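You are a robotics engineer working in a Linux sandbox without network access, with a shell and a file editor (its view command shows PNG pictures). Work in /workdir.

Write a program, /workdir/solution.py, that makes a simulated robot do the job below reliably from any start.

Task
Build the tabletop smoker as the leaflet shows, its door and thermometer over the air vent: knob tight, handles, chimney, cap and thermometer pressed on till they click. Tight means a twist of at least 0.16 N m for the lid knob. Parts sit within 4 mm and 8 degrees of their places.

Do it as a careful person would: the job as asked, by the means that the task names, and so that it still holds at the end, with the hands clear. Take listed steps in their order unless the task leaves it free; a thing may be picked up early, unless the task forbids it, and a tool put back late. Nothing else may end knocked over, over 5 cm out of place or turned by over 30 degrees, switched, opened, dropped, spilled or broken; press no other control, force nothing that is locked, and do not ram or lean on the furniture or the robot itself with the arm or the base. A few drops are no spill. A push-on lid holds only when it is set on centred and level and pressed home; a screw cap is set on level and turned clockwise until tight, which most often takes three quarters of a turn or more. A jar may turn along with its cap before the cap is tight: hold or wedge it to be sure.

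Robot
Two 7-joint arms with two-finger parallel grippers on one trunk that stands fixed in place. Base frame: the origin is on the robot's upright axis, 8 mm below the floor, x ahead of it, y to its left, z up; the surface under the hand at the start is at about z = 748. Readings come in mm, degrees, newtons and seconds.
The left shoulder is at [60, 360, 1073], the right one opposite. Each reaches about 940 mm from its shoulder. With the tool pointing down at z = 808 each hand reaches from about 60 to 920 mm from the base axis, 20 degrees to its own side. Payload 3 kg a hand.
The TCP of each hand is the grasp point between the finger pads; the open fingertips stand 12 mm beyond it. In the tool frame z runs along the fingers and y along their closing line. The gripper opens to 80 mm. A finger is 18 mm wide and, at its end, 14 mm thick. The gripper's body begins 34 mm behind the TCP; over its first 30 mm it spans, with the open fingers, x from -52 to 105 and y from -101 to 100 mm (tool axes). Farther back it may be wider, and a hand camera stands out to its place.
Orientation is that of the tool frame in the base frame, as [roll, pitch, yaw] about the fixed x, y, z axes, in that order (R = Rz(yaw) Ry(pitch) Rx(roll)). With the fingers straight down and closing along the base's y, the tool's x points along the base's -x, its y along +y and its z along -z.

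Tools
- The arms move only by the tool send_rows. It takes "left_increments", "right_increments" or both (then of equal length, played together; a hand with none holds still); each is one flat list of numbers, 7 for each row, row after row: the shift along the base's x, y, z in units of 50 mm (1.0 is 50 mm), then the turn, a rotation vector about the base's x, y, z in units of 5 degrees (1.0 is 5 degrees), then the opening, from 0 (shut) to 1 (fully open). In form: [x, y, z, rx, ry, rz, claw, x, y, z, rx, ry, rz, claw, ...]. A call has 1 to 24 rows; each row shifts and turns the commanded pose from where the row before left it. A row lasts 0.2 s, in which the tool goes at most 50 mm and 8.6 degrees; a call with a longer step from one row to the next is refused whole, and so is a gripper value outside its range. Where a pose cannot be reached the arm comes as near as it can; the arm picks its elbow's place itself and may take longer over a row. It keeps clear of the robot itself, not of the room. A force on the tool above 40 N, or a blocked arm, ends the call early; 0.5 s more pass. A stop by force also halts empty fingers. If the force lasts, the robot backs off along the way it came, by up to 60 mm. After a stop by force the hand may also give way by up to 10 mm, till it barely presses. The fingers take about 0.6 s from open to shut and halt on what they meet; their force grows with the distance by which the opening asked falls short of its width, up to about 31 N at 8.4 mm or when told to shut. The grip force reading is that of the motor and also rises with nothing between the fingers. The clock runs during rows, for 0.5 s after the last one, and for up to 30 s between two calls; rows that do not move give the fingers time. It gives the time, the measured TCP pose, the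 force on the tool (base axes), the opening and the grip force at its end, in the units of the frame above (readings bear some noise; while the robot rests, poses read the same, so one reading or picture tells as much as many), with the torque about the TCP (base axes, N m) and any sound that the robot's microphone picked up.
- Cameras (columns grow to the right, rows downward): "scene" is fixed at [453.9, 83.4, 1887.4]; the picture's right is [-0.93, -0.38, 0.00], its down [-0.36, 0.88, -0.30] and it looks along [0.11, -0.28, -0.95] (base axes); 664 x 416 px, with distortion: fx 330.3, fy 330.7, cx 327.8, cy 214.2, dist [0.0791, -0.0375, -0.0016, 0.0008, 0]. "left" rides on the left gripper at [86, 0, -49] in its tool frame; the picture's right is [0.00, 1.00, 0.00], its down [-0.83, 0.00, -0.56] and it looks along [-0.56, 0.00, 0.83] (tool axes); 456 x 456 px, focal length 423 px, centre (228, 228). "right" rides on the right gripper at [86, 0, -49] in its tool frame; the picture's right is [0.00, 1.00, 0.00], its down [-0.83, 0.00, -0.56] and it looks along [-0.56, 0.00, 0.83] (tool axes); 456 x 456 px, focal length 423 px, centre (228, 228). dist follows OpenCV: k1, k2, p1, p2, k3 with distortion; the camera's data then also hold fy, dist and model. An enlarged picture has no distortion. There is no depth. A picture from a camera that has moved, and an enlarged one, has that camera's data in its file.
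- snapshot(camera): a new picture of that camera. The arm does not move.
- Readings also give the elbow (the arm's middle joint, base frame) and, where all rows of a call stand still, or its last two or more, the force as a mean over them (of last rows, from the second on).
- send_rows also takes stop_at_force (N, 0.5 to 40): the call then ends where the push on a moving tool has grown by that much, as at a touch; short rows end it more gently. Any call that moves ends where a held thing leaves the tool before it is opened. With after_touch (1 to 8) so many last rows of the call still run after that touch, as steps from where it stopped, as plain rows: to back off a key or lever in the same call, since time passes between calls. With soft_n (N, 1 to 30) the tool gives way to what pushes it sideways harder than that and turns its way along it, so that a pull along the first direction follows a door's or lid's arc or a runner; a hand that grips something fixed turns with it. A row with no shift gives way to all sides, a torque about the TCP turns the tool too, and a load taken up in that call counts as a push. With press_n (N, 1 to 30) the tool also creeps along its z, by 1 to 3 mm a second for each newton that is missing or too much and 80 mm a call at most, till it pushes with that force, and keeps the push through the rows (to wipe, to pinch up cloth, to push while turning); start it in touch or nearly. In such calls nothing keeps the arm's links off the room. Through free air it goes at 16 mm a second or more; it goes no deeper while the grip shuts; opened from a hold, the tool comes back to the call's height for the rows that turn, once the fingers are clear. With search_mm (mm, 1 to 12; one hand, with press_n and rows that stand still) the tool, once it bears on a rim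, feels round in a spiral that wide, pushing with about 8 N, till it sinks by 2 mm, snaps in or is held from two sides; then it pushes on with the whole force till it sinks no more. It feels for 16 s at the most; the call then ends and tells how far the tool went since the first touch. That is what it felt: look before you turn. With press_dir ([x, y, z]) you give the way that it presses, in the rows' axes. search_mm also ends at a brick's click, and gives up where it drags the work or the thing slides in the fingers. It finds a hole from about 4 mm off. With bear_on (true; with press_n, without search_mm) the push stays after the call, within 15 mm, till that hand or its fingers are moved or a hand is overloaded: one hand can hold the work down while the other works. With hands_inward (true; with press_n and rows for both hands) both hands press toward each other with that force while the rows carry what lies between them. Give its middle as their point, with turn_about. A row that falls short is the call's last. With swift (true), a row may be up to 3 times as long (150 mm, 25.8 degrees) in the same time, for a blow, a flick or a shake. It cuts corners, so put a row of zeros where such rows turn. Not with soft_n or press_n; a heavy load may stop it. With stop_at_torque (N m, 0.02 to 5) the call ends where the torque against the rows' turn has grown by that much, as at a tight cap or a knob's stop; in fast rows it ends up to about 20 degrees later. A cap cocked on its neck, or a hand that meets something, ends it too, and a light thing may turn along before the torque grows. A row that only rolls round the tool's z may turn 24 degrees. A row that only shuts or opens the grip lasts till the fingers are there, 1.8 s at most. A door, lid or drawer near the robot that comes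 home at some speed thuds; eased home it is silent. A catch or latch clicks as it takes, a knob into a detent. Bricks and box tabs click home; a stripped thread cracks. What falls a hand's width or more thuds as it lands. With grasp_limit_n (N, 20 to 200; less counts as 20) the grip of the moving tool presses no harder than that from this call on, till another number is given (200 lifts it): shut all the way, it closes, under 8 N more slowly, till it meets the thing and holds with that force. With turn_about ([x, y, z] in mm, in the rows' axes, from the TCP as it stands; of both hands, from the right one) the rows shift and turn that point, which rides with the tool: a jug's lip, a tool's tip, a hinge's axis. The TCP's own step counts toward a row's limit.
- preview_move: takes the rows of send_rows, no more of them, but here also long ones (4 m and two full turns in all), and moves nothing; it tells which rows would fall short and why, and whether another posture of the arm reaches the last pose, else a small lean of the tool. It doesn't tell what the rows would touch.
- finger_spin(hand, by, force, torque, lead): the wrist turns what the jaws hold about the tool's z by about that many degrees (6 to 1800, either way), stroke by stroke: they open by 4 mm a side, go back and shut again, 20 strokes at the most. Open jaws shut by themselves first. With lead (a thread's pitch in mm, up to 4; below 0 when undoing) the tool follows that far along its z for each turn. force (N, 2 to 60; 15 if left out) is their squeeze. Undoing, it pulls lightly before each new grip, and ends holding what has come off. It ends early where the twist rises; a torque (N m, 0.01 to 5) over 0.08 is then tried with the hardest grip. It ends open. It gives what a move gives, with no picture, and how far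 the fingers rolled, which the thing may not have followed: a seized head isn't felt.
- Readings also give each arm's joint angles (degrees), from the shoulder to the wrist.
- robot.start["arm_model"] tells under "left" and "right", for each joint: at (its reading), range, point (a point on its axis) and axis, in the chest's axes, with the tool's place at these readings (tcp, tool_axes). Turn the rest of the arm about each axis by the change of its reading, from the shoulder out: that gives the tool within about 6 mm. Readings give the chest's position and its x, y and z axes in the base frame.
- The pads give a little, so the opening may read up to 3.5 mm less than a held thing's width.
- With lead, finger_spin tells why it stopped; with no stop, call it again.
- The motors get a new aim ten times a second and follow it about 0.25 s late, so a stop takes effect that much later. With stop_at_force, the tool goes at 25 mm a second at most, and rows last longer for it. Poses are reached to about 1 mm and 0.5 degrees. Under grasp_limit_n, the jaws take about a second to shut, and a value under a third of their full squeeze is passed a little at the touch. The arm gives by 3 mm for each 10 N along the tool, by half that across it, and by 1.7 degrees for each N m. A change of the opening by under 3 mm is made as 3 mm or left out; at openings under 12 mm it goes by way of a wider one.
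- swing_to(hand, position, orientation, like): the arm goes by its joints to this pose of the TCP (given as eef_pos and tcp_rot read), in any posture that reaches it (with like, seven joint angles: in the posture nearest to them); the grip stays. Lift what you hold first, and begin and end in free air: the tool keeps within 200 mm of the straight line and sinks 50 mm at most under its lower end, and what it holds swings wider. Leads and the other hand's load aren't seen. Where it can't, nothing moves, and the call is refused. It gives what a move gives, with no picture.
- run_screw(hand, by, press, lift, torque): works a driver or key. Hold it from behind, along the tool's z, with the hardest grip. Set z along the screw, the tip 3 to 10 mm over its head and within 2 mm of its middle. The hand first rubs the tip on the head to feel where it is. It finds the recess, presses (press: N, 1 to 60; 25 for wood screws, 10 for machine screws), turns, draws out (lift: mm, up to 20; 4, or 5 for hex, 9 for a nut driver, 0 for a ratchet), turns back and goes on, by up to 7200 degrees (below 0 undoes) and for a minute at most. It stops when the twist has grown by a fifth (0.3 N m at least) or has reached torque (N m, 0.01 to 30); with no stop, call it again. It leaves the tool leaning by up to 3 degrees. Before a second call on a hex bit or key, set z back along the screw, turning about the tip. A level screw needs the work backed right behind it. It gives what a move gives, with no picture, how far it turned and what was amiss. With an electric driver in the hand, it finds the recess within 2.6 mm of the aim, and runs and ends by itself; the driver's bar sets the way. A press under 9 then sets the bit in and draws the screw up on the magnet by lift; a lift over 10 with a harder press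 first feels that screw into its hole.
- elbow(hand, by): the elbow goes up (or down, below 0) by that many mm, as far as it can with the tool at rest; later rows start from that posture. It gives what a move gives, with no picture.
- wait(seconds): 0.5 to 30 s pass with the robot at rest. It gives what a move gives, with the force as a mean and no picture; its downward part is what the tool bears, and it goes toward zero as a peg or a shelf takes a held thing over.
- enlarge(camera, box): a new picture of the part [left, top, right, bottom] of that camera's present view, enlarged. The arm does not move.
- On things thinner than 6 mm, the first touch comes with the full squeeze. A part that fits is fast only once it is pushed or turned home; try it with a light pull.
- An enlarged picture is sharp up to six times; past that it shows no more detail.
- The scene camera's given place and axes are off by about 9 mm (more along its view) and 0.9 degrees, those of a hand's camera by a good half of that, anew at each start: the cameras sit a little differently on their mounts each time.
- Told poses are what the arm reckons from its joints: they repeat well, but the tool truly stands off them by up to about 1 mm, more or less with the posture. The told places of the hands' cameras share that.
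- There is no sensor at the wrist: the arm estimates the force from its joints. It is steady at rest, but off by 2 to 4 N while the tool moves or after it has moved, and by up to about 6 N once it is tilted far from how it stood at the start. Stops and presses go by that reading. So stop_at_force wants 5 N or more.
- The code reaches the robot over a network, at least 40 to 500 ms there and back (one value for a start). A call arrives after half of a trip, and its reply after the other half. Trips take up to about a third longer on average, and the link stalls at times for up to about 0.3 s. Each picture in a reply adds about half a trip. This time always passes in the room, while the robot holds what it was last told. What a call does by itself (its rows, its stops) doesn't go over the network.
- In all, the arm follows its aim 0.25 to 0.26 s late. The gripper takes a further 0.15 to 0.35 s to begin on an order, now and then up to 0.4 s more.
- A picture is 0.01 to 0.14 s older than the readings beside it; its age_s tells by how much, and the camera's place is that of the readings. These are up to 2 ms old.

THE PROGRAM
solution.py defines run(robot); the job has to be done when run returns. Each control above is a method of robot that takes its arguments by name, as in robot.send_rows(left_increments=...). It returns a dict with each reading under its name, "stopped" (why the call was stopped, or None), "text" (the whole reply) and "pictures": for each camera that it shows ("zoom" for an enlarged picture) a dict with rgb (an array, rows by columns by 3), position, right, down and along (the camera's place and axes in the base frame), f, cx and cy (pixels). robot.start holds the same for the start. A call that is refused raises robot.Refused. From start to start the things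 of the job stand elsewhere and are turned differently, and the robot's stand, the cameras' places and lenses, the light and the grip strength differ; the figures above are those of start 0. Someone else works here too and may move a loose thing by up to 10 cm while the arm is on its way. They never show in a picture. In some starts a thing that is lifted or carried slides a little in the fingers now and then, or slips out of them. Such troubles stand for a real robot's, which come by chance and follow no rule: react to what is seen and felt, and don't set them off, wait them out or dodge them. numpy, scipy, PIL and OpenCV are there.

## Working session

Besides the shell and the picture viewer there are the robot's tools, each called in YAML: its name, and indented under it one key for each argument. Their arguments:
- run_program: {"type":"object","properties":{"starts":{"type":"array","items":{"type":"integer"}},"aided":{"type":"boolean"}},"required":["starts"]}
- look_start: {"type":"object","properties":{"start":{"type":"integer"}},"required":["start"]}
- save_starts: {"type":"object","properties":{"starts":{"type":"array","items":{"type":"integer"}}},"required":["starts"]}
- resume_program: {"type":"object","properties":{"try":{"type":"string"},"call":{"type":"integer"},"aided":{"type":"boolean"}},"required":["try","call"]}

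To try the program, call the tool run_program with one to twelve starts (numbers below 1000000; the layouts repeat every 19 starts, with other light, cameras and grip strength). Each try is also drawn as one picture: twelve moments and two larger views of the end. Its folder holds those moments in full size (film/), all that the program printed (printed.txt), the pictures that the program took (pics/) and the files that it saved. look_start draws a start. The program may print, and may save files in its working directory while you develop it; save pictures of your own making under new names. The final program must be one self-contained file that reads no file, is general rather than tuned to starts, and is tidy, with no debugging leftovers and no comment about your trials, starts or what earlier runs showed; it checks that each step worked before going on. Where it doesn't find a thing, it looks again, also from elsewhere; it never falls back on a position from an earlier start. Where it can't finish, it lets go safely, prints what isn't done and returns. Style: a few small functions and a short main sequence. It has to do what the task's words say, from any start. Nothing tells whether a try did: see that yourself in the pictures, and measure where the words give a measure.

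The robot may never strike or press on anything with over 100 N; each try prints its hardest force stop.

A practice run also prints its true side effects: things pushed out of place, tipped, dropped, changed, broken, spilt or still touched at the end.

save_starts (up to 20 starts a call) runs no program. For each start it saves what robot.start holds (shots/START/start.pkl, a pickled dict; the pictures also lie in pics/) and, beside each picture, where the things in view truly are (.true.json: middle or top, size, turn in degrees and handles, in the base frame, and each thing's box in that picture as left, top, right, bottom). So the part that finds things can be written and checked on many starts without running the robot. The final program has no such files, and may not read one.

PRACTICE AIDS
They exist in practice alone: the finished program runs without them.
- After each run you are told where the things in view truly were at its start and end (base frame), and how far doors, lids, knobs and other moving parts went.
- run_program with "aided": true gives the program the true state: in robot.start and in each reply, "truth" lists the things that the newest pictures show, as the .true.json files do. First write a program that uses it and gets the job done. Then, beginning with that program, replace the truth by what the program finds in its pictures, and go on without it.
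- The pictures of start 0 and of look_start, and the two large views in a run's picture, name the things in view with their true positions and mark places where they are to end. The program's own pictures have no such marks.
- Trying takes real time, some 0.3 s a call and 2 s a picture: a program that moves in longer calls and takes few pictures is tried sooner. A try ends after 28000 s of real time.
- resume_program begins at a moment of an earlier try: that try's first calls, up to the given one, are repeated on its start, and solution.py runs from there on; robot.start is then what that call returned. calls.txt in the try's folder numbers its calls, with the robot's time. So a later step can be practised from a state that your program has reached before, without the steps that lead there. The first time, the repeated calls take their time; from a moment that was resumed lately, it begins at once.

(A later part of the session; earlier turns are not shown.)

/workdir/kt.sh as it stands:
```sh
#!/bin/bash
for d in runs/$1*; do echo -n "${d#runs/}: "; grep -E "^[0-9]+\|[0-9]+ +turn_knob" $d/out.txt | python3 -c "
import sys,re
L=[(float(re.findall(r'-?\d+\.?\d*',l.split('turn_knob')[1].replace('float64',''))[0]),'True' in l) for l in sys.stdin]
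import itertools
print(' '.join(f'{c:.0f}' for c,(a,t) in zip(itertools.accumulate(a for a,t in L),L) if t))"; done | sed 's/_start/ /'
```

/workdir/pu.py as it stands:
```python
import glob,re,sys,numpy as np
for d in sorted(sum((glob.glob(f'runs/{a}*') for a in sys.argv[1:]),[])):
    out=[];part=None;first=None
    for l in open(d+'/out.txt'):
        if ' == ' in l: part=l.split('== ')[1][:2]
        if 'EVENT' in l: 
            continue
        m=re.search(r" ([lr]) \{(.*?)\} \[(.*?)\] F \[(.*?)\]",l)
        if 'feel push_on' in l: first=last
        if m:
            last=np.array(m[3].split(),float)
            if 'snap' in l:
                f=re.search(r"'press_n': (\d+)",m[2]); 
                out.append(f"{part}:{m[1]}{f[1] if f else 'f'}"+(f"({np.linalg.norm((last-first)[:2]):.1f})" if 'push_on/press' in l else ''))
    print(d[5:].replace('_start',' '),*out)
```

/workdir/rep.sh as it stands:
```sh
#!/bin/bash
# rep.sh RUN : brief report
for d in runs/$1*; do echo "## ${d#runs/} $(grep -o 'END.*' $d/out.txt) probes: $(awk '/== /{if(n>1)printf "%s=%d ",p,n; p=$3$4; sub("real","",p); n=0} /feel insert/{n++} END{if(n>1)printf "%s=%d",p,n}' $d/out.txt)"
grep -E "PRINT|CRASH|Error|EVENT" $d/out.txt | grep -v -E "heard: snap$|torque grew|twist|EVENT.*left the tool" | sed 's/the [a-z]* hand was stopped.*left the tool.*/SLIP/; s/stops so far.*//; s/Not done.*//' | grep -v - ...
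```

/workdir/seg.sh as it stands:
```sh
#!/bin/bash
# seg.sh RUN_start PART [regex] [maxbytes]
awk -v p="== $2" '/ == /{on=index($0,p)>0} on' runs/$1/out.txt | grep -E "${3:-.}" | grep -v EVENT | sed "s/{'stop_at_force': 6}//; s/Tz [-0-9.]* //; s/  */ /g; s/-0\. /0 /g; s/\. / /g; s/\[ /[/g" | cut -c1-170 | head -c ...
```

run_program:
  starts: [116,117,118,120,125,129,131,132]

```text
start 116: the program ran to its end; ended at 1699 s after 923 calls; force stops 0; side effects: none; picture: runs/033_start116/film.png
truly, at the start (base frame, mm): fire bowl middle [739.0, 35.0, 798.0], turned -62.0 degrees; charcoal basket middle [519.0, 130.0, 770.0], turned -83.0 degrees; hickory chunk middle [487.0, -3.0, 767.0], turned -160.0 degrees; smoker barrel middle [679.0, 260.0, 815.0], turned -78.0 degrees; fire door middle [577.0, -250.0, 793.0], turned -78.0 degrees; water pan middle [661.0, -397.0, 781.0], turned -77.0 degrees; cooking grate middle [497.0, 354.0, 762.0], turned -68.0 degrees; smoker lid middle [792.0, -196.0, 784.0], turned -53.0 degrees; side handle middle [898.0, -354.0, 771.0], turned -106.0 degrees; side handle middle [885.0, -402.0, 771.0], turned -106.0 degrees; lid knob middle [949.0, -452.0, 766.0], turned 66.0 degrees; chimney middle [551.0, -120.0, 789.0], turned -78.0 degrees; chimney cap middle [563.0, -176.0, 773.0], turned -78.0 degrees; lid thermometer middle [539.0, -61.0, 785.0], turned -78.0 degrees; parts stand middle [560.0, -164.0, 772.0], turned -78.0 degrees; skin spout middle [580.0, 563.0, 799.0], turned 90.0 degrees
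truly, at the end (base frame, mm): fire bowl middle [740.0, 35.0, 798.0], turned -62.0 degrees; smoker barrel middle [731.0, 31.0, 903.0], turned -61.0 degrees; fire door middle [652.0, -13.0, 895.0], turned -61.0 degrees; smoker lid middle [736.0, 34.0, 996.0], turned -61.0 degrees; side handle middle [682.0, 133.0, 945.0], turned -62.0 degrees; side handle middle [791.0, -65.0, 945.0], turned -61.0 degrees; lid knob middle [736.0, 34.0, 1034.0], turned 35.0 degrees; chimney middle [776.0, 56.0, 1047.0], turned -31.0 degrees; chimney cap middle [776.0, 56.0, 1081.0], turned -11.0 degrees; lid thermometer middle [696.0, 12.0, 1015.0], turned -107.0 degrees; hopper middle [434.0, 550.0, 786.0], turned -78.0 degrees; cone screen middle [555.0, 681.0, 799.0], turned 75.0 degrees; skin spout middle [580.0, 563.0, 799.0], turned 90.0 degrees

start 117: the program ran to its end; ended at 1558 s after 823 calls; force stops 0; side effects: none; picture: runs/033_start117/film.png
truly, at the start (base frame, mm): fire bowl middle [736.0, 58.0, 787.0], turned -70.0 degrees; charcoal basket middle [540.0, 161.0, 758.0], turned -62.0 degrees; hickory chunk middle [523.0, 15.0, 755.0], turned -78.0 degrees; smoker barrel middle [729.0, 331.0, 803.0], turned -50.0 degrees; fire door middle [636.0, -243.0, 781.0], turned -70.0 degrees; water pan middle [735.0, -443.0, 769.0], turned -51.0 degrees; cooking grate middle [467.0, 372.0, 750.0], turned -60.0 degrees; smoker lid middle [808.0, -158.0, 772.0], turned -59.0 degrees; side handle middle [904.0, -327.0, 760.0], turned -55.0 degrees; side handle middle [933.0, -367.0, 760.0], turned -55.0 degrees; lid knob middle [680.0, -320.0, 754.0], turned -39.0 degrees; chimney middle [593.0, -117.0, 777.0], turned -70.0 degrees;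 chimney cap middle [612.0, -171.0, 761.0], turned -70.0 degrees; lid thermometer middle [573.0, -60.0, 773.0], turned -70.0 degrees; parts stand middle [608.0, -160.0, 760.0], turned -70.0 degrees
truly, at the end (base frame, mm): fire bowl middle [736.0, 58.0, 787.0], turned -70.0 degrees; smoker barrel middle [727.0, 55.0, 891.0], turned -70.0 degrees; fire door middle [642.0, 23.0, 883.0], turned -70.0 degrees; smoker lid middle [733.0, 55.0, 984.0], turned -69.0 degrees; side handle middle [694.0, 163.0, 934.0], turned -71.0 degrees; side handle middle [770.0, -50.0, 934.0], turned -69.0 degrees; lid knob middle [733.0, 55.0, 1022.0], turned -18.0 degrees; chimney middle [775.0, 71.0, 1035.0], turned -24.0 degrees; chimney cap middle [775.0, 71.0, 1070.0], turned -37.0 degrees; lid thermometer middle [690.0, 39.0, 1003.0], turned -70.0 degrees

start 118: the program ran to its end; ended at 1975 s after 901 calls; force stops 0; side effects: none; picture: runs/033_start118/film.png
truly, at the start (base frame, mm): fire bowl middle [753.0, 32.0, 781.0], turned -81.0 degrees; charcoal basket middle [554.0, 167.0, 752.0], turned -87.0 degrees; hickory chunk middle [517.0, 25.0, 749.0], turned 19.0 degrees; smoker barrel middle [724.0, 285.0, 797.0], turned -81.0 degrees; fire door middle [597.0, -219.0, 775.0], turned -81.0 degrees; cooking grate middle [545.0, 388.0, 744.0], turned -71.0 degrees; smoker lid middle [806.0, -188.0, 766.0], turned -81.0 degrees; side handle middle [870.0, -324.0, 754.0], turned -68.0 degrees; side handle middle [888.0, -371.0, 754.0], turned -68.0 degrees; chimney middle [577.0, -88.0, 771.0], turned -81.0 degrees; chimney cap middle [586.0, -144.0, 755.0], turned -81.0 degrees; lid thermometer middle [568.0, -28.0, 767.0], turned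 -81.0 degrees; parts stand middle [584.0, -132.0, 754.0], turned -81.0 degrees; hopper middle [493.0, 587.0, 768.0], turned -81.0 degrees; skin spout middle [639.0, 594.0, 781.0], turned 88.0 degrees
truly, at the end (base frame, mm): fire bowl middle [754.0, 32.0, 781.0], turned -81.0 degrees; smoker barrel middle [746.0, 31.0, 885.0], turned -80.0 degrees; fire door middle [657.0, 15.0, 877.0], turned -80.0 degrees; smoker lid middle [751.0, 33.0, 978.0], turned -79.0 degrees; side handle middle [732.0, 143.0, 928.0], turned -81.0 degrees; side handle middle [771.0, -80.0, 928.0], turned -80.0 degrees; lid knob middle [751.0, 33.0, 1016.0], turned -97.0 degrees; chimney middle [796.0, 42.0, 1029.0], turned -116.0 degrees; chimney cap middle [796.0, 42.0, 1064.0], turned -78.0 degrees; lid thermometer middle [706.0, 25.0, 997.0], turned -65.0 degrees; hopper middle [493.0, 587.0, 768.0], turned -81.0 degrees

start 120: the program ran to its end; ended at 1695 s after 828 calls; force stops 0; side effects: none; picture: runs/033_start120/film.png
truly, at the start (base frame, mm): fire bowl middle [726.0, -34.0, 788.0], turned -62.0 degrees; charcoal basket middle [578.0, 114.0, 759.0], turned -51.0 degrees; hickory chunk middle [509.0, 10.0, 756.0], turned -63.0 degrees; smoker barrel middle [823.0, 218.0, 804.0], turned -66.0 degrees; fire door middle [642.0, -291.0, 782.0], turned -66.0 degrees; water pan middle [743.0, -522.0, 770.0], turned 50.0 degrees; cooking grate middle [512.0, 315.0, 751.0], turned -68.0 degrees; smoker lid middle [798.0, -253.0, 773.0], turned -72.0 degrees; side handle middle [925.0, -408.0, 761.0], turned -91.0 degrees; side handle middle [925.0, -458.0, 761.0], turned -91.0 degrees; lid knob middle [729.0, -346.0, 755.0], turned -46.0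 degrees; chimney middle [590.0, -169.0, 778.0], turned -66.0 degrees; chimney cap middle [613.0, -221.0, 762.0], turned -66.0 degrees; lid thermometer middle [567.0, -113.0, 774.0], turned -66.0 degrees; parts stand middle [608.0, -210.0, 761.0], turned -66.0 degrees
truly, at the end (base frame, mm): fire bowl middle [727.0, -34.0, 788.0], turned -62.0 degrees; smoker barrel middle [720.0, -38.0, 892.0], turned -61.0 degrees; fire door middle [640.0, -83.0, 884.0], turned -61.0 degrees; smoker lid middle [725.0, -35.0, 985.0], turned -62.0 degrees; side handle middle [670.0, 63.0, 935.0], turned -61.0 degrees; side handle middle [780.0, -134.0, 935.0], turned -60.0 degrees; lid knob middle [725.0, -35.0, 1023.0], turned -18.0 degrees; chimney middle [765.0, -14.0, 1036.0], turned -90.0 degrees; chimney cap middle [765.0, -14.0, 1070.0], turned -87.0 degrees; lid thermometer middle [684.0, -56.0, 1004.0], turned -33.0 degrees; hopper middle [449.0, 511.0, 775.0], turned -78.0 degrees

start 125: the program ran to its end; ended at 1608 s after 858 calls; force stops 0; side effects: none; picture: runs/033_start125/film.png
truly, at the start (base frame, mm): fire bowl middle [609.0, 381.0, 780.0], turned -70.0 degrees; charcoal basket middle [433.0, 519.0, 752.0], turned -60.0 degrees; hickory chunk middle [335.0, 445.0, 749.0], turned -144.0 degrees; smoker barrel middle [607.0, 649.0, 797.0], turned -59.0 degrees; fire door middle [506.0, 88.0, 775.0], turned -70.0 degrees; water pan middle [646.0, -102.0, 763.0], turned -106.0 degrees; cooking grate middle [337.0, 691.0, 744.0], turned -60.0 degrees; smoker lid middle [699.0, 169.0, 766.0], turned -66.0 degrees; side handle middle [834.0, 45.0, 753.0], turned -54.0 degrees; side handle middle [863.0, 4.0, 753.0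], turned -54.0 degrees; lid knob middle [507.0, -46.0, 748.0], turned 81.0 degrees; chimney middle [462.0, 213.0, 771.0], turned -70.0 degrees; chimney cap middle [481.0, 160.0, 755.0], turned -70.0 degrees; lid thermometer middle [442.0, 270.0, 767.0], turned -70.0 degrees; parts stand middle [477.0, 171.0, 754.0], turned -70.0 degrees
truly, at the end (base frame, mm): fire bowl middle [608.0, 381.0, 780.0], turned -69.0 degrees; smoker barrel middle [599.0, 378.0, 885.0], turned -69.0 degrees; fire door middle [514.0, 346.0, 877.0], turned 111.0 degrees; smoker lid middle [604.0, 378.0, 978.0], turned -70.0 degrees; side handle middle [564.0, 486.0, 927.0], turned 111.0 degrees; side handle middle [644.0, 274.0, 927.0], turned -69.0 degrees; lid knob middle [604.0, 378.0, 1016.0], turned 131.0 degrees; chimney middle [647.0, 394.0, 1029.0], turned -39.0 degrees; chimney cap middle [647.0, 394.0, 1063.0], turned -10.0 degrees; lid thermometer middle [561.0, 362.0, 998.0], turned -116.0 degrees

start 129: the program ran to its end; ended at 1867 s after 925 calls; force stops 0; side effects: none; picture: runs/033_start129/film.png
truly, at the start (base frame, mm): fire bowl middle [777.0, 37.0, 781.0], turned -113.0 degrees; charcoal basket middle [692.0, 229.0, 752.0], turned -93.0 degrees; hickory chunk middle [585.0, 151.0, 749.0], turned -142.0 degrees; smoker barrel middle [887.0, 267.0, 797.0], turned -113.0 degrees; fire door middle [504.0, -107.0, 775.0], turned -115.0 degrees; water pan middle [479.0, -267.0, 763.0], turned -159.0 degrees; cooking grate middle [809.0, 435.0, 744.0], turned -101.0 degrees; smoker lid middle [704.0, -176.0, 766.0], turned -113.0 degrees; side handle middle [706.0, -338.0, 753.0], turned -112.0 degrees; side handle middle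 [688.0, -385.0, 753.0], turned -112.0 degrees; lid knob middle [522.0, -406.0, 748.0], turned 126.0 degrees; chimney middle [562.0, 12.0, 771.0], turned -115.0 degrees; chimney cap middle [538.0, -40.0, 755.0], turned -115.0 degrees; lid thermometer middle [589.0, 66.0, 767.0], turned -115.0 degrees; parts stand middle [543.0, -29.0, 754.0], turned -115.0 degrees; handle rest middle [697.0, -361.0, 741.0], turned -112.0 degrees
truly, at the end (base frame, mm): fire bowl middle [777.0, 37.0, 781.0], turned -113.0 degrees; smoker barrel middle [770.0, 40.0, 885.0], turned -113.0 degrees; fire door middle [687.0, 76.0, 877.0], turned -113.0 degrees; smoker lid middle [776.0, 39.0, 978.0], turned -112.0 degrees; side handle middle [819.0, 142.0, 928.0], turned -112.0 degrees; side handle middle [731.0, -66.0, 928.0], turned 68.0 degrees; lid knob middle [776.0, 39.0, 1016.0], turned 118.0 degrees; chimney middle [817.0, 22.0, 1029.0], turned -112.0 degrees; chimney cap middle [817.0, 22.0, 1063.0], turned -68.0 degrees; lid thermometer middle [733.0, 56.0, 997.0], turned -173.0 degrees

start 131: the program ran to its end; ended at 1537 s after 750 calls; force stops 0; side effects: none; picture: runs/033_start131/film.png
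truly, at the start (base frame, mm): fire bowl middle [766.0, 57.0, 783.0], turned -71.0 degrees; charcoal basket middle [519.0, 151.0, 754.0], turned -76.0 degrees; hickory chunk middle [503.0, 31.0, 751.0], turned -69.0 degrees; smoker barrel middle [678.0, 277.0, 799.0], turned -76.0 degrees; fire door middle [613.0, -208.0, 777.0], turned -80.0 degrees; water pan middle [667.0, -487.0, 765.0], turned -68.0 degrees; cooking grate middle [493.0, 366.0, 746.0], turned -66.0 degrees; smoker lid middle [749.0, -195.0, 768.0], turned -48.0 degrees; side handle middle [918.0, -347.0, 756.0], turned -90.0 degrees; side handle middle [917.0, -397.0, 756.0], turned -90.0 degrees; lid knob middle [840.0, -461.0, 750.0], turned -37.0 degrees; chimney middle [592.0, -77.0, 773.0], turned -80.0 degrees; chimney cap middle [601.0, -133.0, 757.0], turned -80.0 degrees; lid thermometer middle [582.0, -17.0, 769.0], turned -80.0 degrees; parts stand middle [599.0, -121.0, 756.0], turned -80.0 degrees; skin spout middle [570.0, 578.0, 783.0], turned 92.0 degrees
truly, at the end (base frame, mm): fire bowl middle [766.0, 57.0, 783.0], turned -71.0 degrees; charcoal basket middle [763.0, 57.0, 794.0], turned -72.0 degrees; hickory chunk middle [763.0, 57.0, 794.0], turned -59.0 degrees; smoker barrel middle [757.0, 54.0, 887.0], turned -70.0 degrees; fire door middle [624.0, -188.0, 756.0], turned -74.0 degrees; water pan middle [667.0, -487.0, 765.0], turned -68.0 degrees; cooking grate middle [493.0, 366.0, 746.0], turned -66.0 degrees; smoker lid middle [749.0, -195.0, 768.0], turned -48.0 degrees; side handle middle [918.0, -347.0, 756.0], turned -90.0 degrees; side handle middle [917.0, -397.0, 756.0], turned -90.0 degrees; lid knob middle [840.0, -461.0, 750.0], turned -37.0 degrees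; chimney middle [592.0, -77.0, 773.0], turned -80.0 degrees; chimney cap middle [601.0, -133.0, 757.0], turned -80.0 degrees; lid thermometer middle [582.0, -17.0, 769.0], turned -80.0 degrees; hopper middle [425.0, 561.0, 770.0], turned -76.0 degrees

start 132: the program ran to its end; ended at 1598 s after 841 calls; force stops 0; side effects: none; picture: runs/033_start132/film.png
truly, at the start (base frame, mm): fire bowl middle [741.0, 10.0, 792.0], turned -76.0 degrees; charcoal basket middle [556.0, 118.0, 763.0], turned -57.0 degrees; hickory chunk middle [538.0, 26.0, 760.0], turned -76.0 degrees; smoker barrel middle [782.0, 305.0, 808.0], turned -63.0 degrees; fire door middle [606.0, -253.0, 786.0], turned -76.0 degrees; water pan middle [706.0, -467.0, 774.0], turned 97.0 degrees; cooking grate middle [504.0, 348.0, 755.0], turned -66.0 degrees; smoker lid middle [803.0, -218.0, 777.0], turned -64.0 degrees; side handle middle [923.0, -372.0, 765.0], turned -94.0 degrees; side handle middle [920.0, -422.0, 765.0], turned -94.0 degrees; lid knob middle [859.0, -314.0, 759.0], turned -84.0 degrees; chimney middle [575.0, -124.0, 782.0], turned -76.0 degrees; chimney cap middle [589.0, -179.0, 766.0], turned -76.0 degrees; lid thermometer middle [561.0, -65.0, 778.0], turned -76.0 degrees; parts stand middle [586.0, -168.0, 765.0], turned -76.0 degrees
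truly, at the end (base frame, mm): fire bowl middle [741.0, 10.0, 792.0], turned -76.0 degrees; smoker barrel middle [734.0, 9.0, 896.0], turned -77.0 degrees; fire door middle [645.0, -11.0, 888.0], turned -77.0 degrees; smoker lid middle [740.0, 11.0, 989.0], turned -76.0 degrees; side handle middle [714.0, 120.0, 939.0], turned -77.0 degrees; side handle middle [765.0, -100.0, 939.0], turned -77.0 degrees; lid knob middle [740.0, 11.0, 1027.0], turned -41.0 degrees; chimney middle [784.0, 23.0, 1040.0], turned -106.0 degrees; chimney cap middle [784.0, 23.0, 1075.0], turned -75.0 degrees; lid thermometer middle [696.0, 0.0, 1008.0], turned -59.0 degrees; hopper middle [435.0, 542.0, 779.0], turned -76.0 degrees; cone screen middle [550.0, 677.0, 793.0], turned 77.0 degrees
```

```bash
cd /workdir && ./rep.sh 033 2>&1 | head -c 9000; ./kt.sh 033 | head -c 2000; python3 pu.py 033 | head -c 2500
```

```text
## 033_start116 END real 3254 cpu 315 rss 471 probes: 
227|113 PRINT chunk: the chunk is not where it was expected
1692|921 PRINT The smoker is built.
## 033_start117 END real 3133 cpu 284 rss 428 probes: 
1551|821 PRINT The smoker is built.
## 033_start118 END real 3547 cpu 329 rss 477 probes: 
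1968|899 PRINT The smoker is built.
## 033_start120 END real 3262 cpu 290 rss 422 probes: 
1688|826 PRINT The smoker is built.
## 033_start125 END real 3098 cpu 282 rss 450 probes: door=2 
1602|856 PRINT The smoker is built.
## 033_start129 END real 3439 cpu 310 rss 502 probes: 
1462|715 PRINT chimney: SLIP
1861|923 PRINT The smoker is built.
## 033_start131 END real 2279 cpu 421 rss 591 probes: 
396|219 PRINT door: SLIP
504|282 PRINT door: no hand can take the door where it is
649|348 PRINT door: no hand can take the door where it is
794|415 PRINT door: no hand can take the door where it is
934|481 PRINT door: no hand can take the door where it is
1076|548 PRINT door: no hand can take the door where it is
1217|614 PRINT door: no hand can take the door where it is
1361|681 PRINT door: no hand can take the door where it is
1502|747 PRINT door: no hand can take the door where it is
1502|747 PRINT Stopped: the door could not be fitted. 
## 033_start132 END real 3191 cpu 292 rss 422 probes: 
1592|839 PRINT The smoker is built.
033 116: 1443 1460 1462
033 117: 981 1451 1465 1480
033 118: 1422 1469 1472 1494
033 120: 1453 1456 1458
033 125: 1472 1478 1484
033 129: 1432 1448 1457
033 131: 
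033 132: 1456 1467 1476
033 116 le:r18(0.7) ri:r12(0.3) ch:l24 ca:l18 th:r24
033 117 le:l12(0.3) ri:r24(0.6) ch:l24 ca:l12 th:r24
033 118 le:l18(0.2) ri:r24(0.6) ch:l18 ca:l18 th:r24
033 120 le:r24(1.0) ri:r18(0.8) ch:r24 ca:r24 th:r24
033 125 le:l18(0.6) ri:l18(1.0) ch:l24 ca:l18 th:l24
033 129 le:l12(0.4) ri:r18(0.0) ch:l24 ca:l24 th:l24
033 131
033 132 le:l30(1.5) ri:r24(0.8) ch:l24 ca:l24 th:r24
```

```bash
cd /workdir; ls; ls runs 2>/dev/null | tail -12
```

```text
ba.py
br.py
c1.py
c2.py
c3.py
c4.py
c5.py
c6.out
c6.py
c7.py
cal.pkl
cal0.pkl
dd.py
dev.py
devpatch.py
drops.pkl
e1.py
e2.py
ed.py
ff.py
fk.py
hl.py
kn.sh
kt.sh
l1.py
l2.py
l3.py
l4.py
l5.py
l6.py
lay.py
lu.py
lu2.py
m0.pkl
m1.py
mk.py
mkinj.py
mont.py
mv.py
p1.py
pd.py
pics
pl.py
pu.py
ref.pkl
rep.sh
runs
rv.py
sd.out
sd.py
seg.sh
sf.py
sh.py
shots
solution.py
src
src_020
src_022
src_024
src_025
src_026
src_027
src_030
src_032
src_033
ss.py
st.py
stands.py
start0
sv
sv.py
t1.py
t10.py
t11.py
t12.py
t2.py
t3.py
t4.out
t4.py
t5.py
t6.py
t7.py
t8.py
t9.py
tk.py
tri.py
tune.py
vt.py
w0.pkl
x_drop.py
x_inj.py
x_skip.py
x_sq.py
032_start112
032_start113
032_start114
032_start115
033_start116
033_start117
033_start118
033_start120
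033_start125
033_start129
033_start131
033_start132
```

```bash
cd /workdir; ./seg.sh 033_start131 door "HOLD|ANCHOR|choose|IN |PRINT|FOUND|SLIP|heard" 5000; ls runs/033_start131 runs/033_start131/film
```

```text
351|195 choose_grasp right grip 0 tilt 12 lean 12/12 final True seated True j3 -1.8
396|219 PRINT door: the right hand was stopped: stopped in row 5 (right hand): the held thing left the tool; the commanded pose is now the measured one
504|282 review FOUND door [624.2 -189 756.2] tilt 110
504|282 PRINT door: no hand can take the door where it is
649|348 review FOUND door [623.8 -188.4 756.2] tilt 114
649|348 PRINT door: no hand can take the door where it is
794|415 review FOUND door [624 -189.2 757.3] tilt 114
794|415 PRINT door: no hand can take the door where it is
934|481 review FOUND door [623.7 -188.4 756.6] tilt 114
934|481 PRINT door: no hand can take the door where it is
1076|548 review FOUND door [624.1 -189.1 757.2] tilt 113
1076|548 PRINT door: no hand can take the door where it is
1217|614 review FOUND door [623.6 -188.4 756.9] tilt 115
1217|614 PRINT door: no hand can take the door where it is
1361|681 review FOUND door [624 -189.1 756.9] tilt 112
1361|681 PRINT door: no hand can take the door where it is
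1502|747 review FOUND door [623.7 -188.3 756.6] tilt 114
1502|747 PRINT door: no hand can take the door where it is
1502|747 PRINT Stopped: the door could not be fitted Not done: door, left handle, right handle, pan, grate, lid, knob, chimney, cap, thermometer.
runs/033_start131:
calls.txt
dev.pkl
film
film.png
out.txt
pics
printed.txt
solution.py

runs/033_start131/film:
00_0s.png
01_39s.png
02_84s.png
03_159s.png
04_227s.png
05_322s.png
06_503s.png
07_714s.png
08_880s.png
09_1029s.png
10_1313s.png
11_1537s.png
```

```bash
cd /workdir && cat src/a_geometry.py src/b_shapes.py
```

```text
"""Builds the tabletop smoker.

Every part is a wire model that is fitted to the edges in the hand cameras' pictures. The same
models give the clearances for grasps and paths. Units are mm, degrees and newtons. A part's frame
has its origin in the middle of its foot, x from its front to its back and z up.
"""
import collections
import contextlib
import copy
import functools
import itertools
from dataclasses import dataclass, replace
from typing import Callable

import cv2
import numpy as np
from numpy.linalg import inv, norm
from scipy.optimize import least_squares
from scipy.spatial.distance import cdist
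from scipy.spatial.transform import Rotation


class Trouble(Exception):
    """A step did not work out; 'about' names the thing whose place is in doubt."""

    def __init__(self, text, about=None):
        super().__init__(text)
        self.about = about


# ---------------------------------------------------------------- frames and solids

def frame(x=0, y=0, z=0, roll=0, pitch=0, yaw=0):
    pose = np.eye(4)
    pose[:3, :3] = Rotation.from_euler("xyz", [roll, pitch, yaw], degrees=True).as_matrix()
    pose[:3, 3] = x, y, z
    return pose


def apply(pose, points):
    return points @ pose[:3, :3].T + pose[:3, 3]


def about(centre, motion):
    """A motion that is given in another frame, in the base frame."""
    return centre @ motion @ inv(centre)


def turn_of(pose):
    return Rotation.from_matrix(pose[:3, :3]).as_rotvec(degrees=True)


def yaw_of(pose):
    return np.degrees(np.arctan2(pose[1, 0] - pose[0, 1], pose[0, 0] + pose[1, 1]))


def levelled(pose):
    """The pose, if it lies, rolled about its z till its x is level."""
    return pose @ frame(yaw=np.degrees(np.arctan2(-pose[2, 0], pose[2, 1])) * (abs(pose[2, 2]) < 0.9))


def wrap(angle, period=360):
    return (angle + period / 2) % period - period / 2


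def line(start, end, spacing):
    """Rows of a point and the direction of the edge there."""
    span = np.subtract(end, start)
    count = max(1, round(norm(span) / spacing))
    points = start + np.outer((np.arange(count) + 0.5) / count, span)
    return np.c_[points, np.tile(span / norm(span), (count, 1))]


def circle(radius, z, spacing):
    angle = np.linspace(0, 2 * np.pi, max(4, round(2 * np.pi * radius / spacing)), endpoint=False)
    cos, sin = np.cos(angle), np.sin(angle)
    return np.c_[radius * cos, radius * sin, z + 0 * cos, -sin, cos, 0 * cos]


class Box:
    """A block between two bounds on each axis; a single number means as far to either side."""

    def __init__(self, *bounds, at=np.eye(4), drawn=True):
        self.low, self.high = np.transpose([(-b, b) if np.isscalar(b) else b for b in bounds]) * 1.0
        self.at, self.back, self.drawn = at, inv(at), drawn

    def edges(self, spacing, eye=None):
        corners = np.array(list(itertools.product(*zip(self.low, self.high))))
        return np.vstack([line(a, b, spacing) for a, b in itertools.combinations(corners, 2)
                          if (a != b).sum() == 1])

    def distance(self, points):
        beyond = np.maximum(self.low - points, points - self.high)
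        return norm(np.maximum(beyond, 0), axis=1) + np.minimum(beyond.max(1), 0)

    def hides(self, points, eye):
        bounds = np.array([self.low + SKIN, self.high - SKIN])[:, None]
        along = (bounds - points) / (eye - points + 1e-9)
        return np.maximum(along.min(0).max(1), 0) < np.minimum(along.max(0).min(1), 1)


class Tube:
    """A cone's frustum between two (radius, z) rims, hollow if its wall is thin."""

    def __init__(self, low, high, wall=np.inf, at=np.eye(4), drawn=True):
        self.rims, self.wall = np.array([low, high], float), wall
        self.slope = (high[0] - low[0]) / (high[1] - low[1])
        self.at, self.back, self.drawn = at, inv(at), drawn

    def outside(self, points):
        radius = np.interp(points[..., 2], self.rims[:, 1], self.rims[:, 0])
        return np.hypot(points[..., 0], points[..., 1]) - radius

    def edges(self, spacing, eye=None):
        """The rims and, seen from an eye, the two outlines."""
        found = [circle(r - w, z, spacing) for r, z in self.rims for w in (0, self.wall) if r > w]
        if eye is not None:
            cosine = (self.rims[0, 0] + self.slope * (eye[2] - self.rims[0, 1])) / norm(eye[:2])
            for side in (-1, 1) if abs(cosine) < 1 else ():
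                angle = np.arctan2(eye[1], eye[0]) + side * np.arccos(cosine)
                ends = [(r * np.cos(angle), r * np.sin(angle), z) for r, z in self.rims]
                found.append(line(*ends, spacing))
        return np.vstack(found)

    def distance(self, points):
        out = self.outside(points)
        across = np.maximum(out, -self.wall - out) / np.hypot(1, self.slope)
        along = np.maximum(self.rims[0, 1] - points[:, 2], points[:, 2] - self.rims[1, 1])
        return np.hypot(across.clip(0), along.clip(0)) + np.minimum(np.maximum(across, along), 0)

    def hides(self, points, eye):
        ray = eye - points + 1e-9
        ends = (self.rims[:, 1:] + [[SKIN], [-SKIN]] - points[:, 2]) / ray[:, 2]
        first, last = np.sort(ends, axis=0).clip(0, 1)
        speed = (ray[:, :2] ** 2).sum(1)
        nearest = -(points[:, :2] * ray[:, :2]).sum(1) / speed
        miss = norm(points[:, :2] + nearest[:, None] * ray[:, :2], axis=1)
        flare = self.slope * ray[:, 2]
        deepest = nearest + flare * miss / np.sqrt(speed * np.maximum(speed - flare ** 2, 1e-9))
        out = self.outside(points + np.array([first, last, deepest.clip(first, last)])[..., None] * ray)
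        return (first < last) & (out.min(0) < -SKIN) & (out.max(0) > SKIN - self.wall)


SKIN = 0.05  # an edge on a solid's surface is not hidden by so thin a layer of it


def lathe(*profile, **options):
    return [Tube(low, high, **options) for low, high in zip(profile, profile[1:]) if high[1] > low[1]]


class Shape:
    """Solids that make up a rigid thing."""

    def __init__(self, *solids):
        self.solids = solids
        self.wire = np.vstack([apply(s.at, s.edges(4)[:, :3]) for s in solids])
        self.bounds = Box(*zip(self.wire.min(0), self.wire.max(0)))
        self.middle = (self.bounds.low + self.bounds.high) / 2
        self.radius = norm(self.wire - self.middle, axis=1).max()

    @functools.cache
    def drawing(self, marks):
        """The same shape, drawn by the marks that tell its turn or else by its round rest."""
        solids = self.solids_at(np.eye(4))
        for solid in solids:
            solid.drawn &= marks == (isinstance(solid, Box) or norm(solid.at[:2, 2:] * [100, 1]) > 5)
        return Shape(*solids)

    def solids_at(self, pose):
        solids = [copy.copy(solid) for solid in self.solids]
        for solid in solids:
            solid.at, solid.back = pose @ solid.at, inv(pose @ solid.at)
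        return solids


@dataclass(eq=False)
class Body:
    """A shape somewhere in the base frame."""
    shape: Shape
    pose: np.ndarray

    @property
    def middle(self):
        return apply(self.pose, self.shape.middle)

    @property
    def wire(self):
        return apply(self.pose, self.shape.wire)

    def edges(self, spacing, eye):
        found = []
        for solid in (s for s in self.shape.solids if s.drawn):
            pose = self.pose @ solid.at
            sight = apply(inv(pose), eye)
            edges = solid.edges(spacing, sight)
            if np.ptp(edges[:, 2]) > 0.5 or abs(sight[2]) > 0.22 * norm(sight):  # flat marks don't show edge on
                found.append(np.c_[apply(pose, edges[:, :3]), edges[:, 3:] @ pose[:3, :3].T])
        return np.vstack(found)

    def hides(self, points, eye):
        points, eye = apply(inv(self.pose), points), apply(inv(self.pose), eye)
        hidden = self.shape.bounds.hides(points, eye)
        if hidden.any():
            hidden[hidden] = np.any([s.hides(apply(s.back, points[hidden]), apply(s.back, eye))
                                     for s in self.shape.solids], axis=0)
        return hidden

    def distance(self, other, limit):
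        """How near the other body's edges come to this one, if nearer than the limit."""
        points = apply(inv(self.pose) @ other.pose, other.shape.wire)
        points = points[self.shape.bounds.distance(points) < limit]
        if not len(points):
            return limit
        return min(s.distance(apply(s.back, points)).min() for s in self.shape.solids)


def clearance(movers, obstacles, limit):
    for a, b in itertools.product(movers, obstacles):
        if norm(a.middle - b.middle) < a.shape.radius + b.shape.radius + limit:
            limit = min(limit, a.distance(b, limit), b.distance(a, limit))
    return limit


# ---------------------------------------------------------------- the parts' shapes

@functools.cache
def around(*angles):
    return np.array([frame(yaw=angle) for angle in angles])


def front_patch(radius, angle, low, high):
    """The outline of a plate or window that reaches so far to either side of a round wall's front."""
    wall = frame(-radius, pitch=-90)
    return ([Box((low, high), 0.1, (0, 0.1), at=at @ wall) for at in around(-angle, angle)]
            + [Box((z, z + 0.1), radius * np.radians(angle) / 3, (0, 0.1), at=at @ wall)
               for at in around(-angle / 1.5, 0, angle / 1.5) for z in (low, high)])


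BOWL = Shape(
    Tube((64, 37), (66, 40), drawn=False), *lathe((66, 40), (90, 65), (90, 100), wall=3),
    Tube((55, 40), (55, 48), wall=3),
    *(Tube((4, 0), (4, 0.3), at=at @ frame(-91, 0, 81, pitch=-90)) for at in around(-10.8, -3.6, 3.6, 10.8)),
    *front_patch(91, 15.7, 68, 93),
    *(Tube((4, 8), (4, 50), at=at @ frame(92, pitch=-18)) for at in around(0, 120, 240)))
BASKET = Shape(
    Tube((49.3, 0), (50, 41.7), wall=3), Tube((47, 0), (47, 22), wall=26, drawn=False),
    Tube((47, 0), (47, 3), drawn=False))
CHUNK = Shape(Tube((18.3, 0), (18.3, 36)))
BARREL = Shape(
    Tube((90, 12), (90, 132), wall=3), Tube((85.5, 0), (85.5, 18), wall=3), *front_patch(86.6, 14.6, 33.5, 63.5),
    *(Box(x, sorted((side * y, side * 34.4)), (22.4, 70.3)) for side in (1, -1)
      for x, y in (((-102.6, -86), 31.2), ((-102.6, -100.6), 25))),
    Box((-102.6, -86), 34.4, (22.4, 24)),
    *(Box(15.9, y, (94.5, 105.8), at=at) for at in around(0, 180) for y in ((89, 110.5), (115.6, 119))),
    *(Box((inner, 87), 6, (z - 3, z), at=at) for at in around(*range(30, 360, 60)) for inner, z in ((78, 112), (68, 67))))
DOOR = Shape(Box(1.3, 29.8, (0, 50)), Box(3.9, 11.7, (50, 67.5)))
HANDLE = Shape(Box(12.3, 2.1, (0, 13)), Box(34, 7.2, (14, 30)))
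PAN = Shape(
    Tube((57, 0), (57, 3)), Tube((59, 3), (65, 29), wall=2, drawn=False), Tube((75, 30), (75, 31), wall=12),
    *lathe((4, 3), (4, 50), (9, 50), (9, 63)))
GRATE = Shape(
    Tube((83.6, 0.9), (83.6, 2.1), wall=2.4), Box(2, 17, (3, 26)),
    *(Tube((1.2, -half), (1.2, half), at=frame(x, 0, 1.5, roll=90))
      for x in 13.7 * np.arange(-5, 6) for half in [np.sqrt(81 ** 2 - x ** 2)]))
GROMMET = Tube((7.7, 56), (7.7, 68), wall=3, at=frame(-46))
LID = Shape(
    *lathe((85.5, 0), (85.5, 8), (91, 8), (91, 11), (90, 11), (86, 35), (68, 56), (3, 56), (3, 70)),
    Tube((10.5, 56), (10.5, 68), wall=2, at=frame(45)), Tube((9, 56), (9, 60), at=frame(45), drawn=False),
    GROMMET, Tube((6, 56), (6, 60), at=frame(-46), drawn=False))
KNOB = Shape(*lathe((8, 0), (8, 15.5), (11, 15.5), (15, 20), (15, 30.5), (11, 34)))
CHIMNEY = Shape(Tube((14, 0), (14, 60), wall=1.9))
CAP = Shape(*lathe((9, 0), (11, 10.5), (19, 10.5), (19, 19.5), (1, 28.5)))
THERMOMETER = Shape(*lathe((0.8, 0), (1.8, 3), (1.8, 41.9), (18, 41.9), (18, 52)))
STAND = Shape(
    Box(34.8, 124.6, (0, 10)), Box(15, (90, 120), (10, 46.5)), Tube((10, 10), (10, 22), at=frame(y=45)),
    *(Box(x, (-120, -56), (10, 24)) for x in ((-7, -2.3), (2.3, 7))))
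REST = Shape(
    Box(40, 45, (0, 7)), *(Box(19.7, y, (7, 21), at=at) for y in ((18, 22.3), (27.7, 32)) for at in around(0, 180)))
TABLE = Shape(Box((0, 1200), 1100, (-60, -0.5), drawn=False))


@functools.cache
def finger_shape(opening):
    """Both fingers in the tool's frame: pads, their carriers and the links to the gripper's body."""
    solids = []
    for at in (np.diag([1, side, 1, 1]) @ frame(y=opening / 2) for side in (1, -1)):
        solids += [Box((8.8, 9), y, (-6, 9.6), at=at) for y in ((0, 9.4), (9.4, 14.3))]
        solids += [Box(8.9, (0, 14.3), (-6, 12), at=at, drawn=False),
                   Box(8.9, (-6, 0), (-20, 0), at=at @ frame(0, 14.3, -6, roll=34), drawn=False),
                   Box(11, (12, 26), (-34, -23), at=at, drawn=False)]
    return Shape(*solids)


WRIST = Shape(
    Box(15, 102, (-50, -34)), Box(23, 102, (-100, -50)), Box((-52, -33), 16, (-82, -43)),
    Box(12, 12, (-36, 0), at=frame(86, 0, -49, pitch=-34)), Box((20, 85), 6, (-100, -60)), Tube((50, -260), (50, -100)),
    Box(75, 75, (-150, -115)))
FOREARM = Shape(Tube((70, -150), (70, 300), at=frame(pitch=-90)))
```

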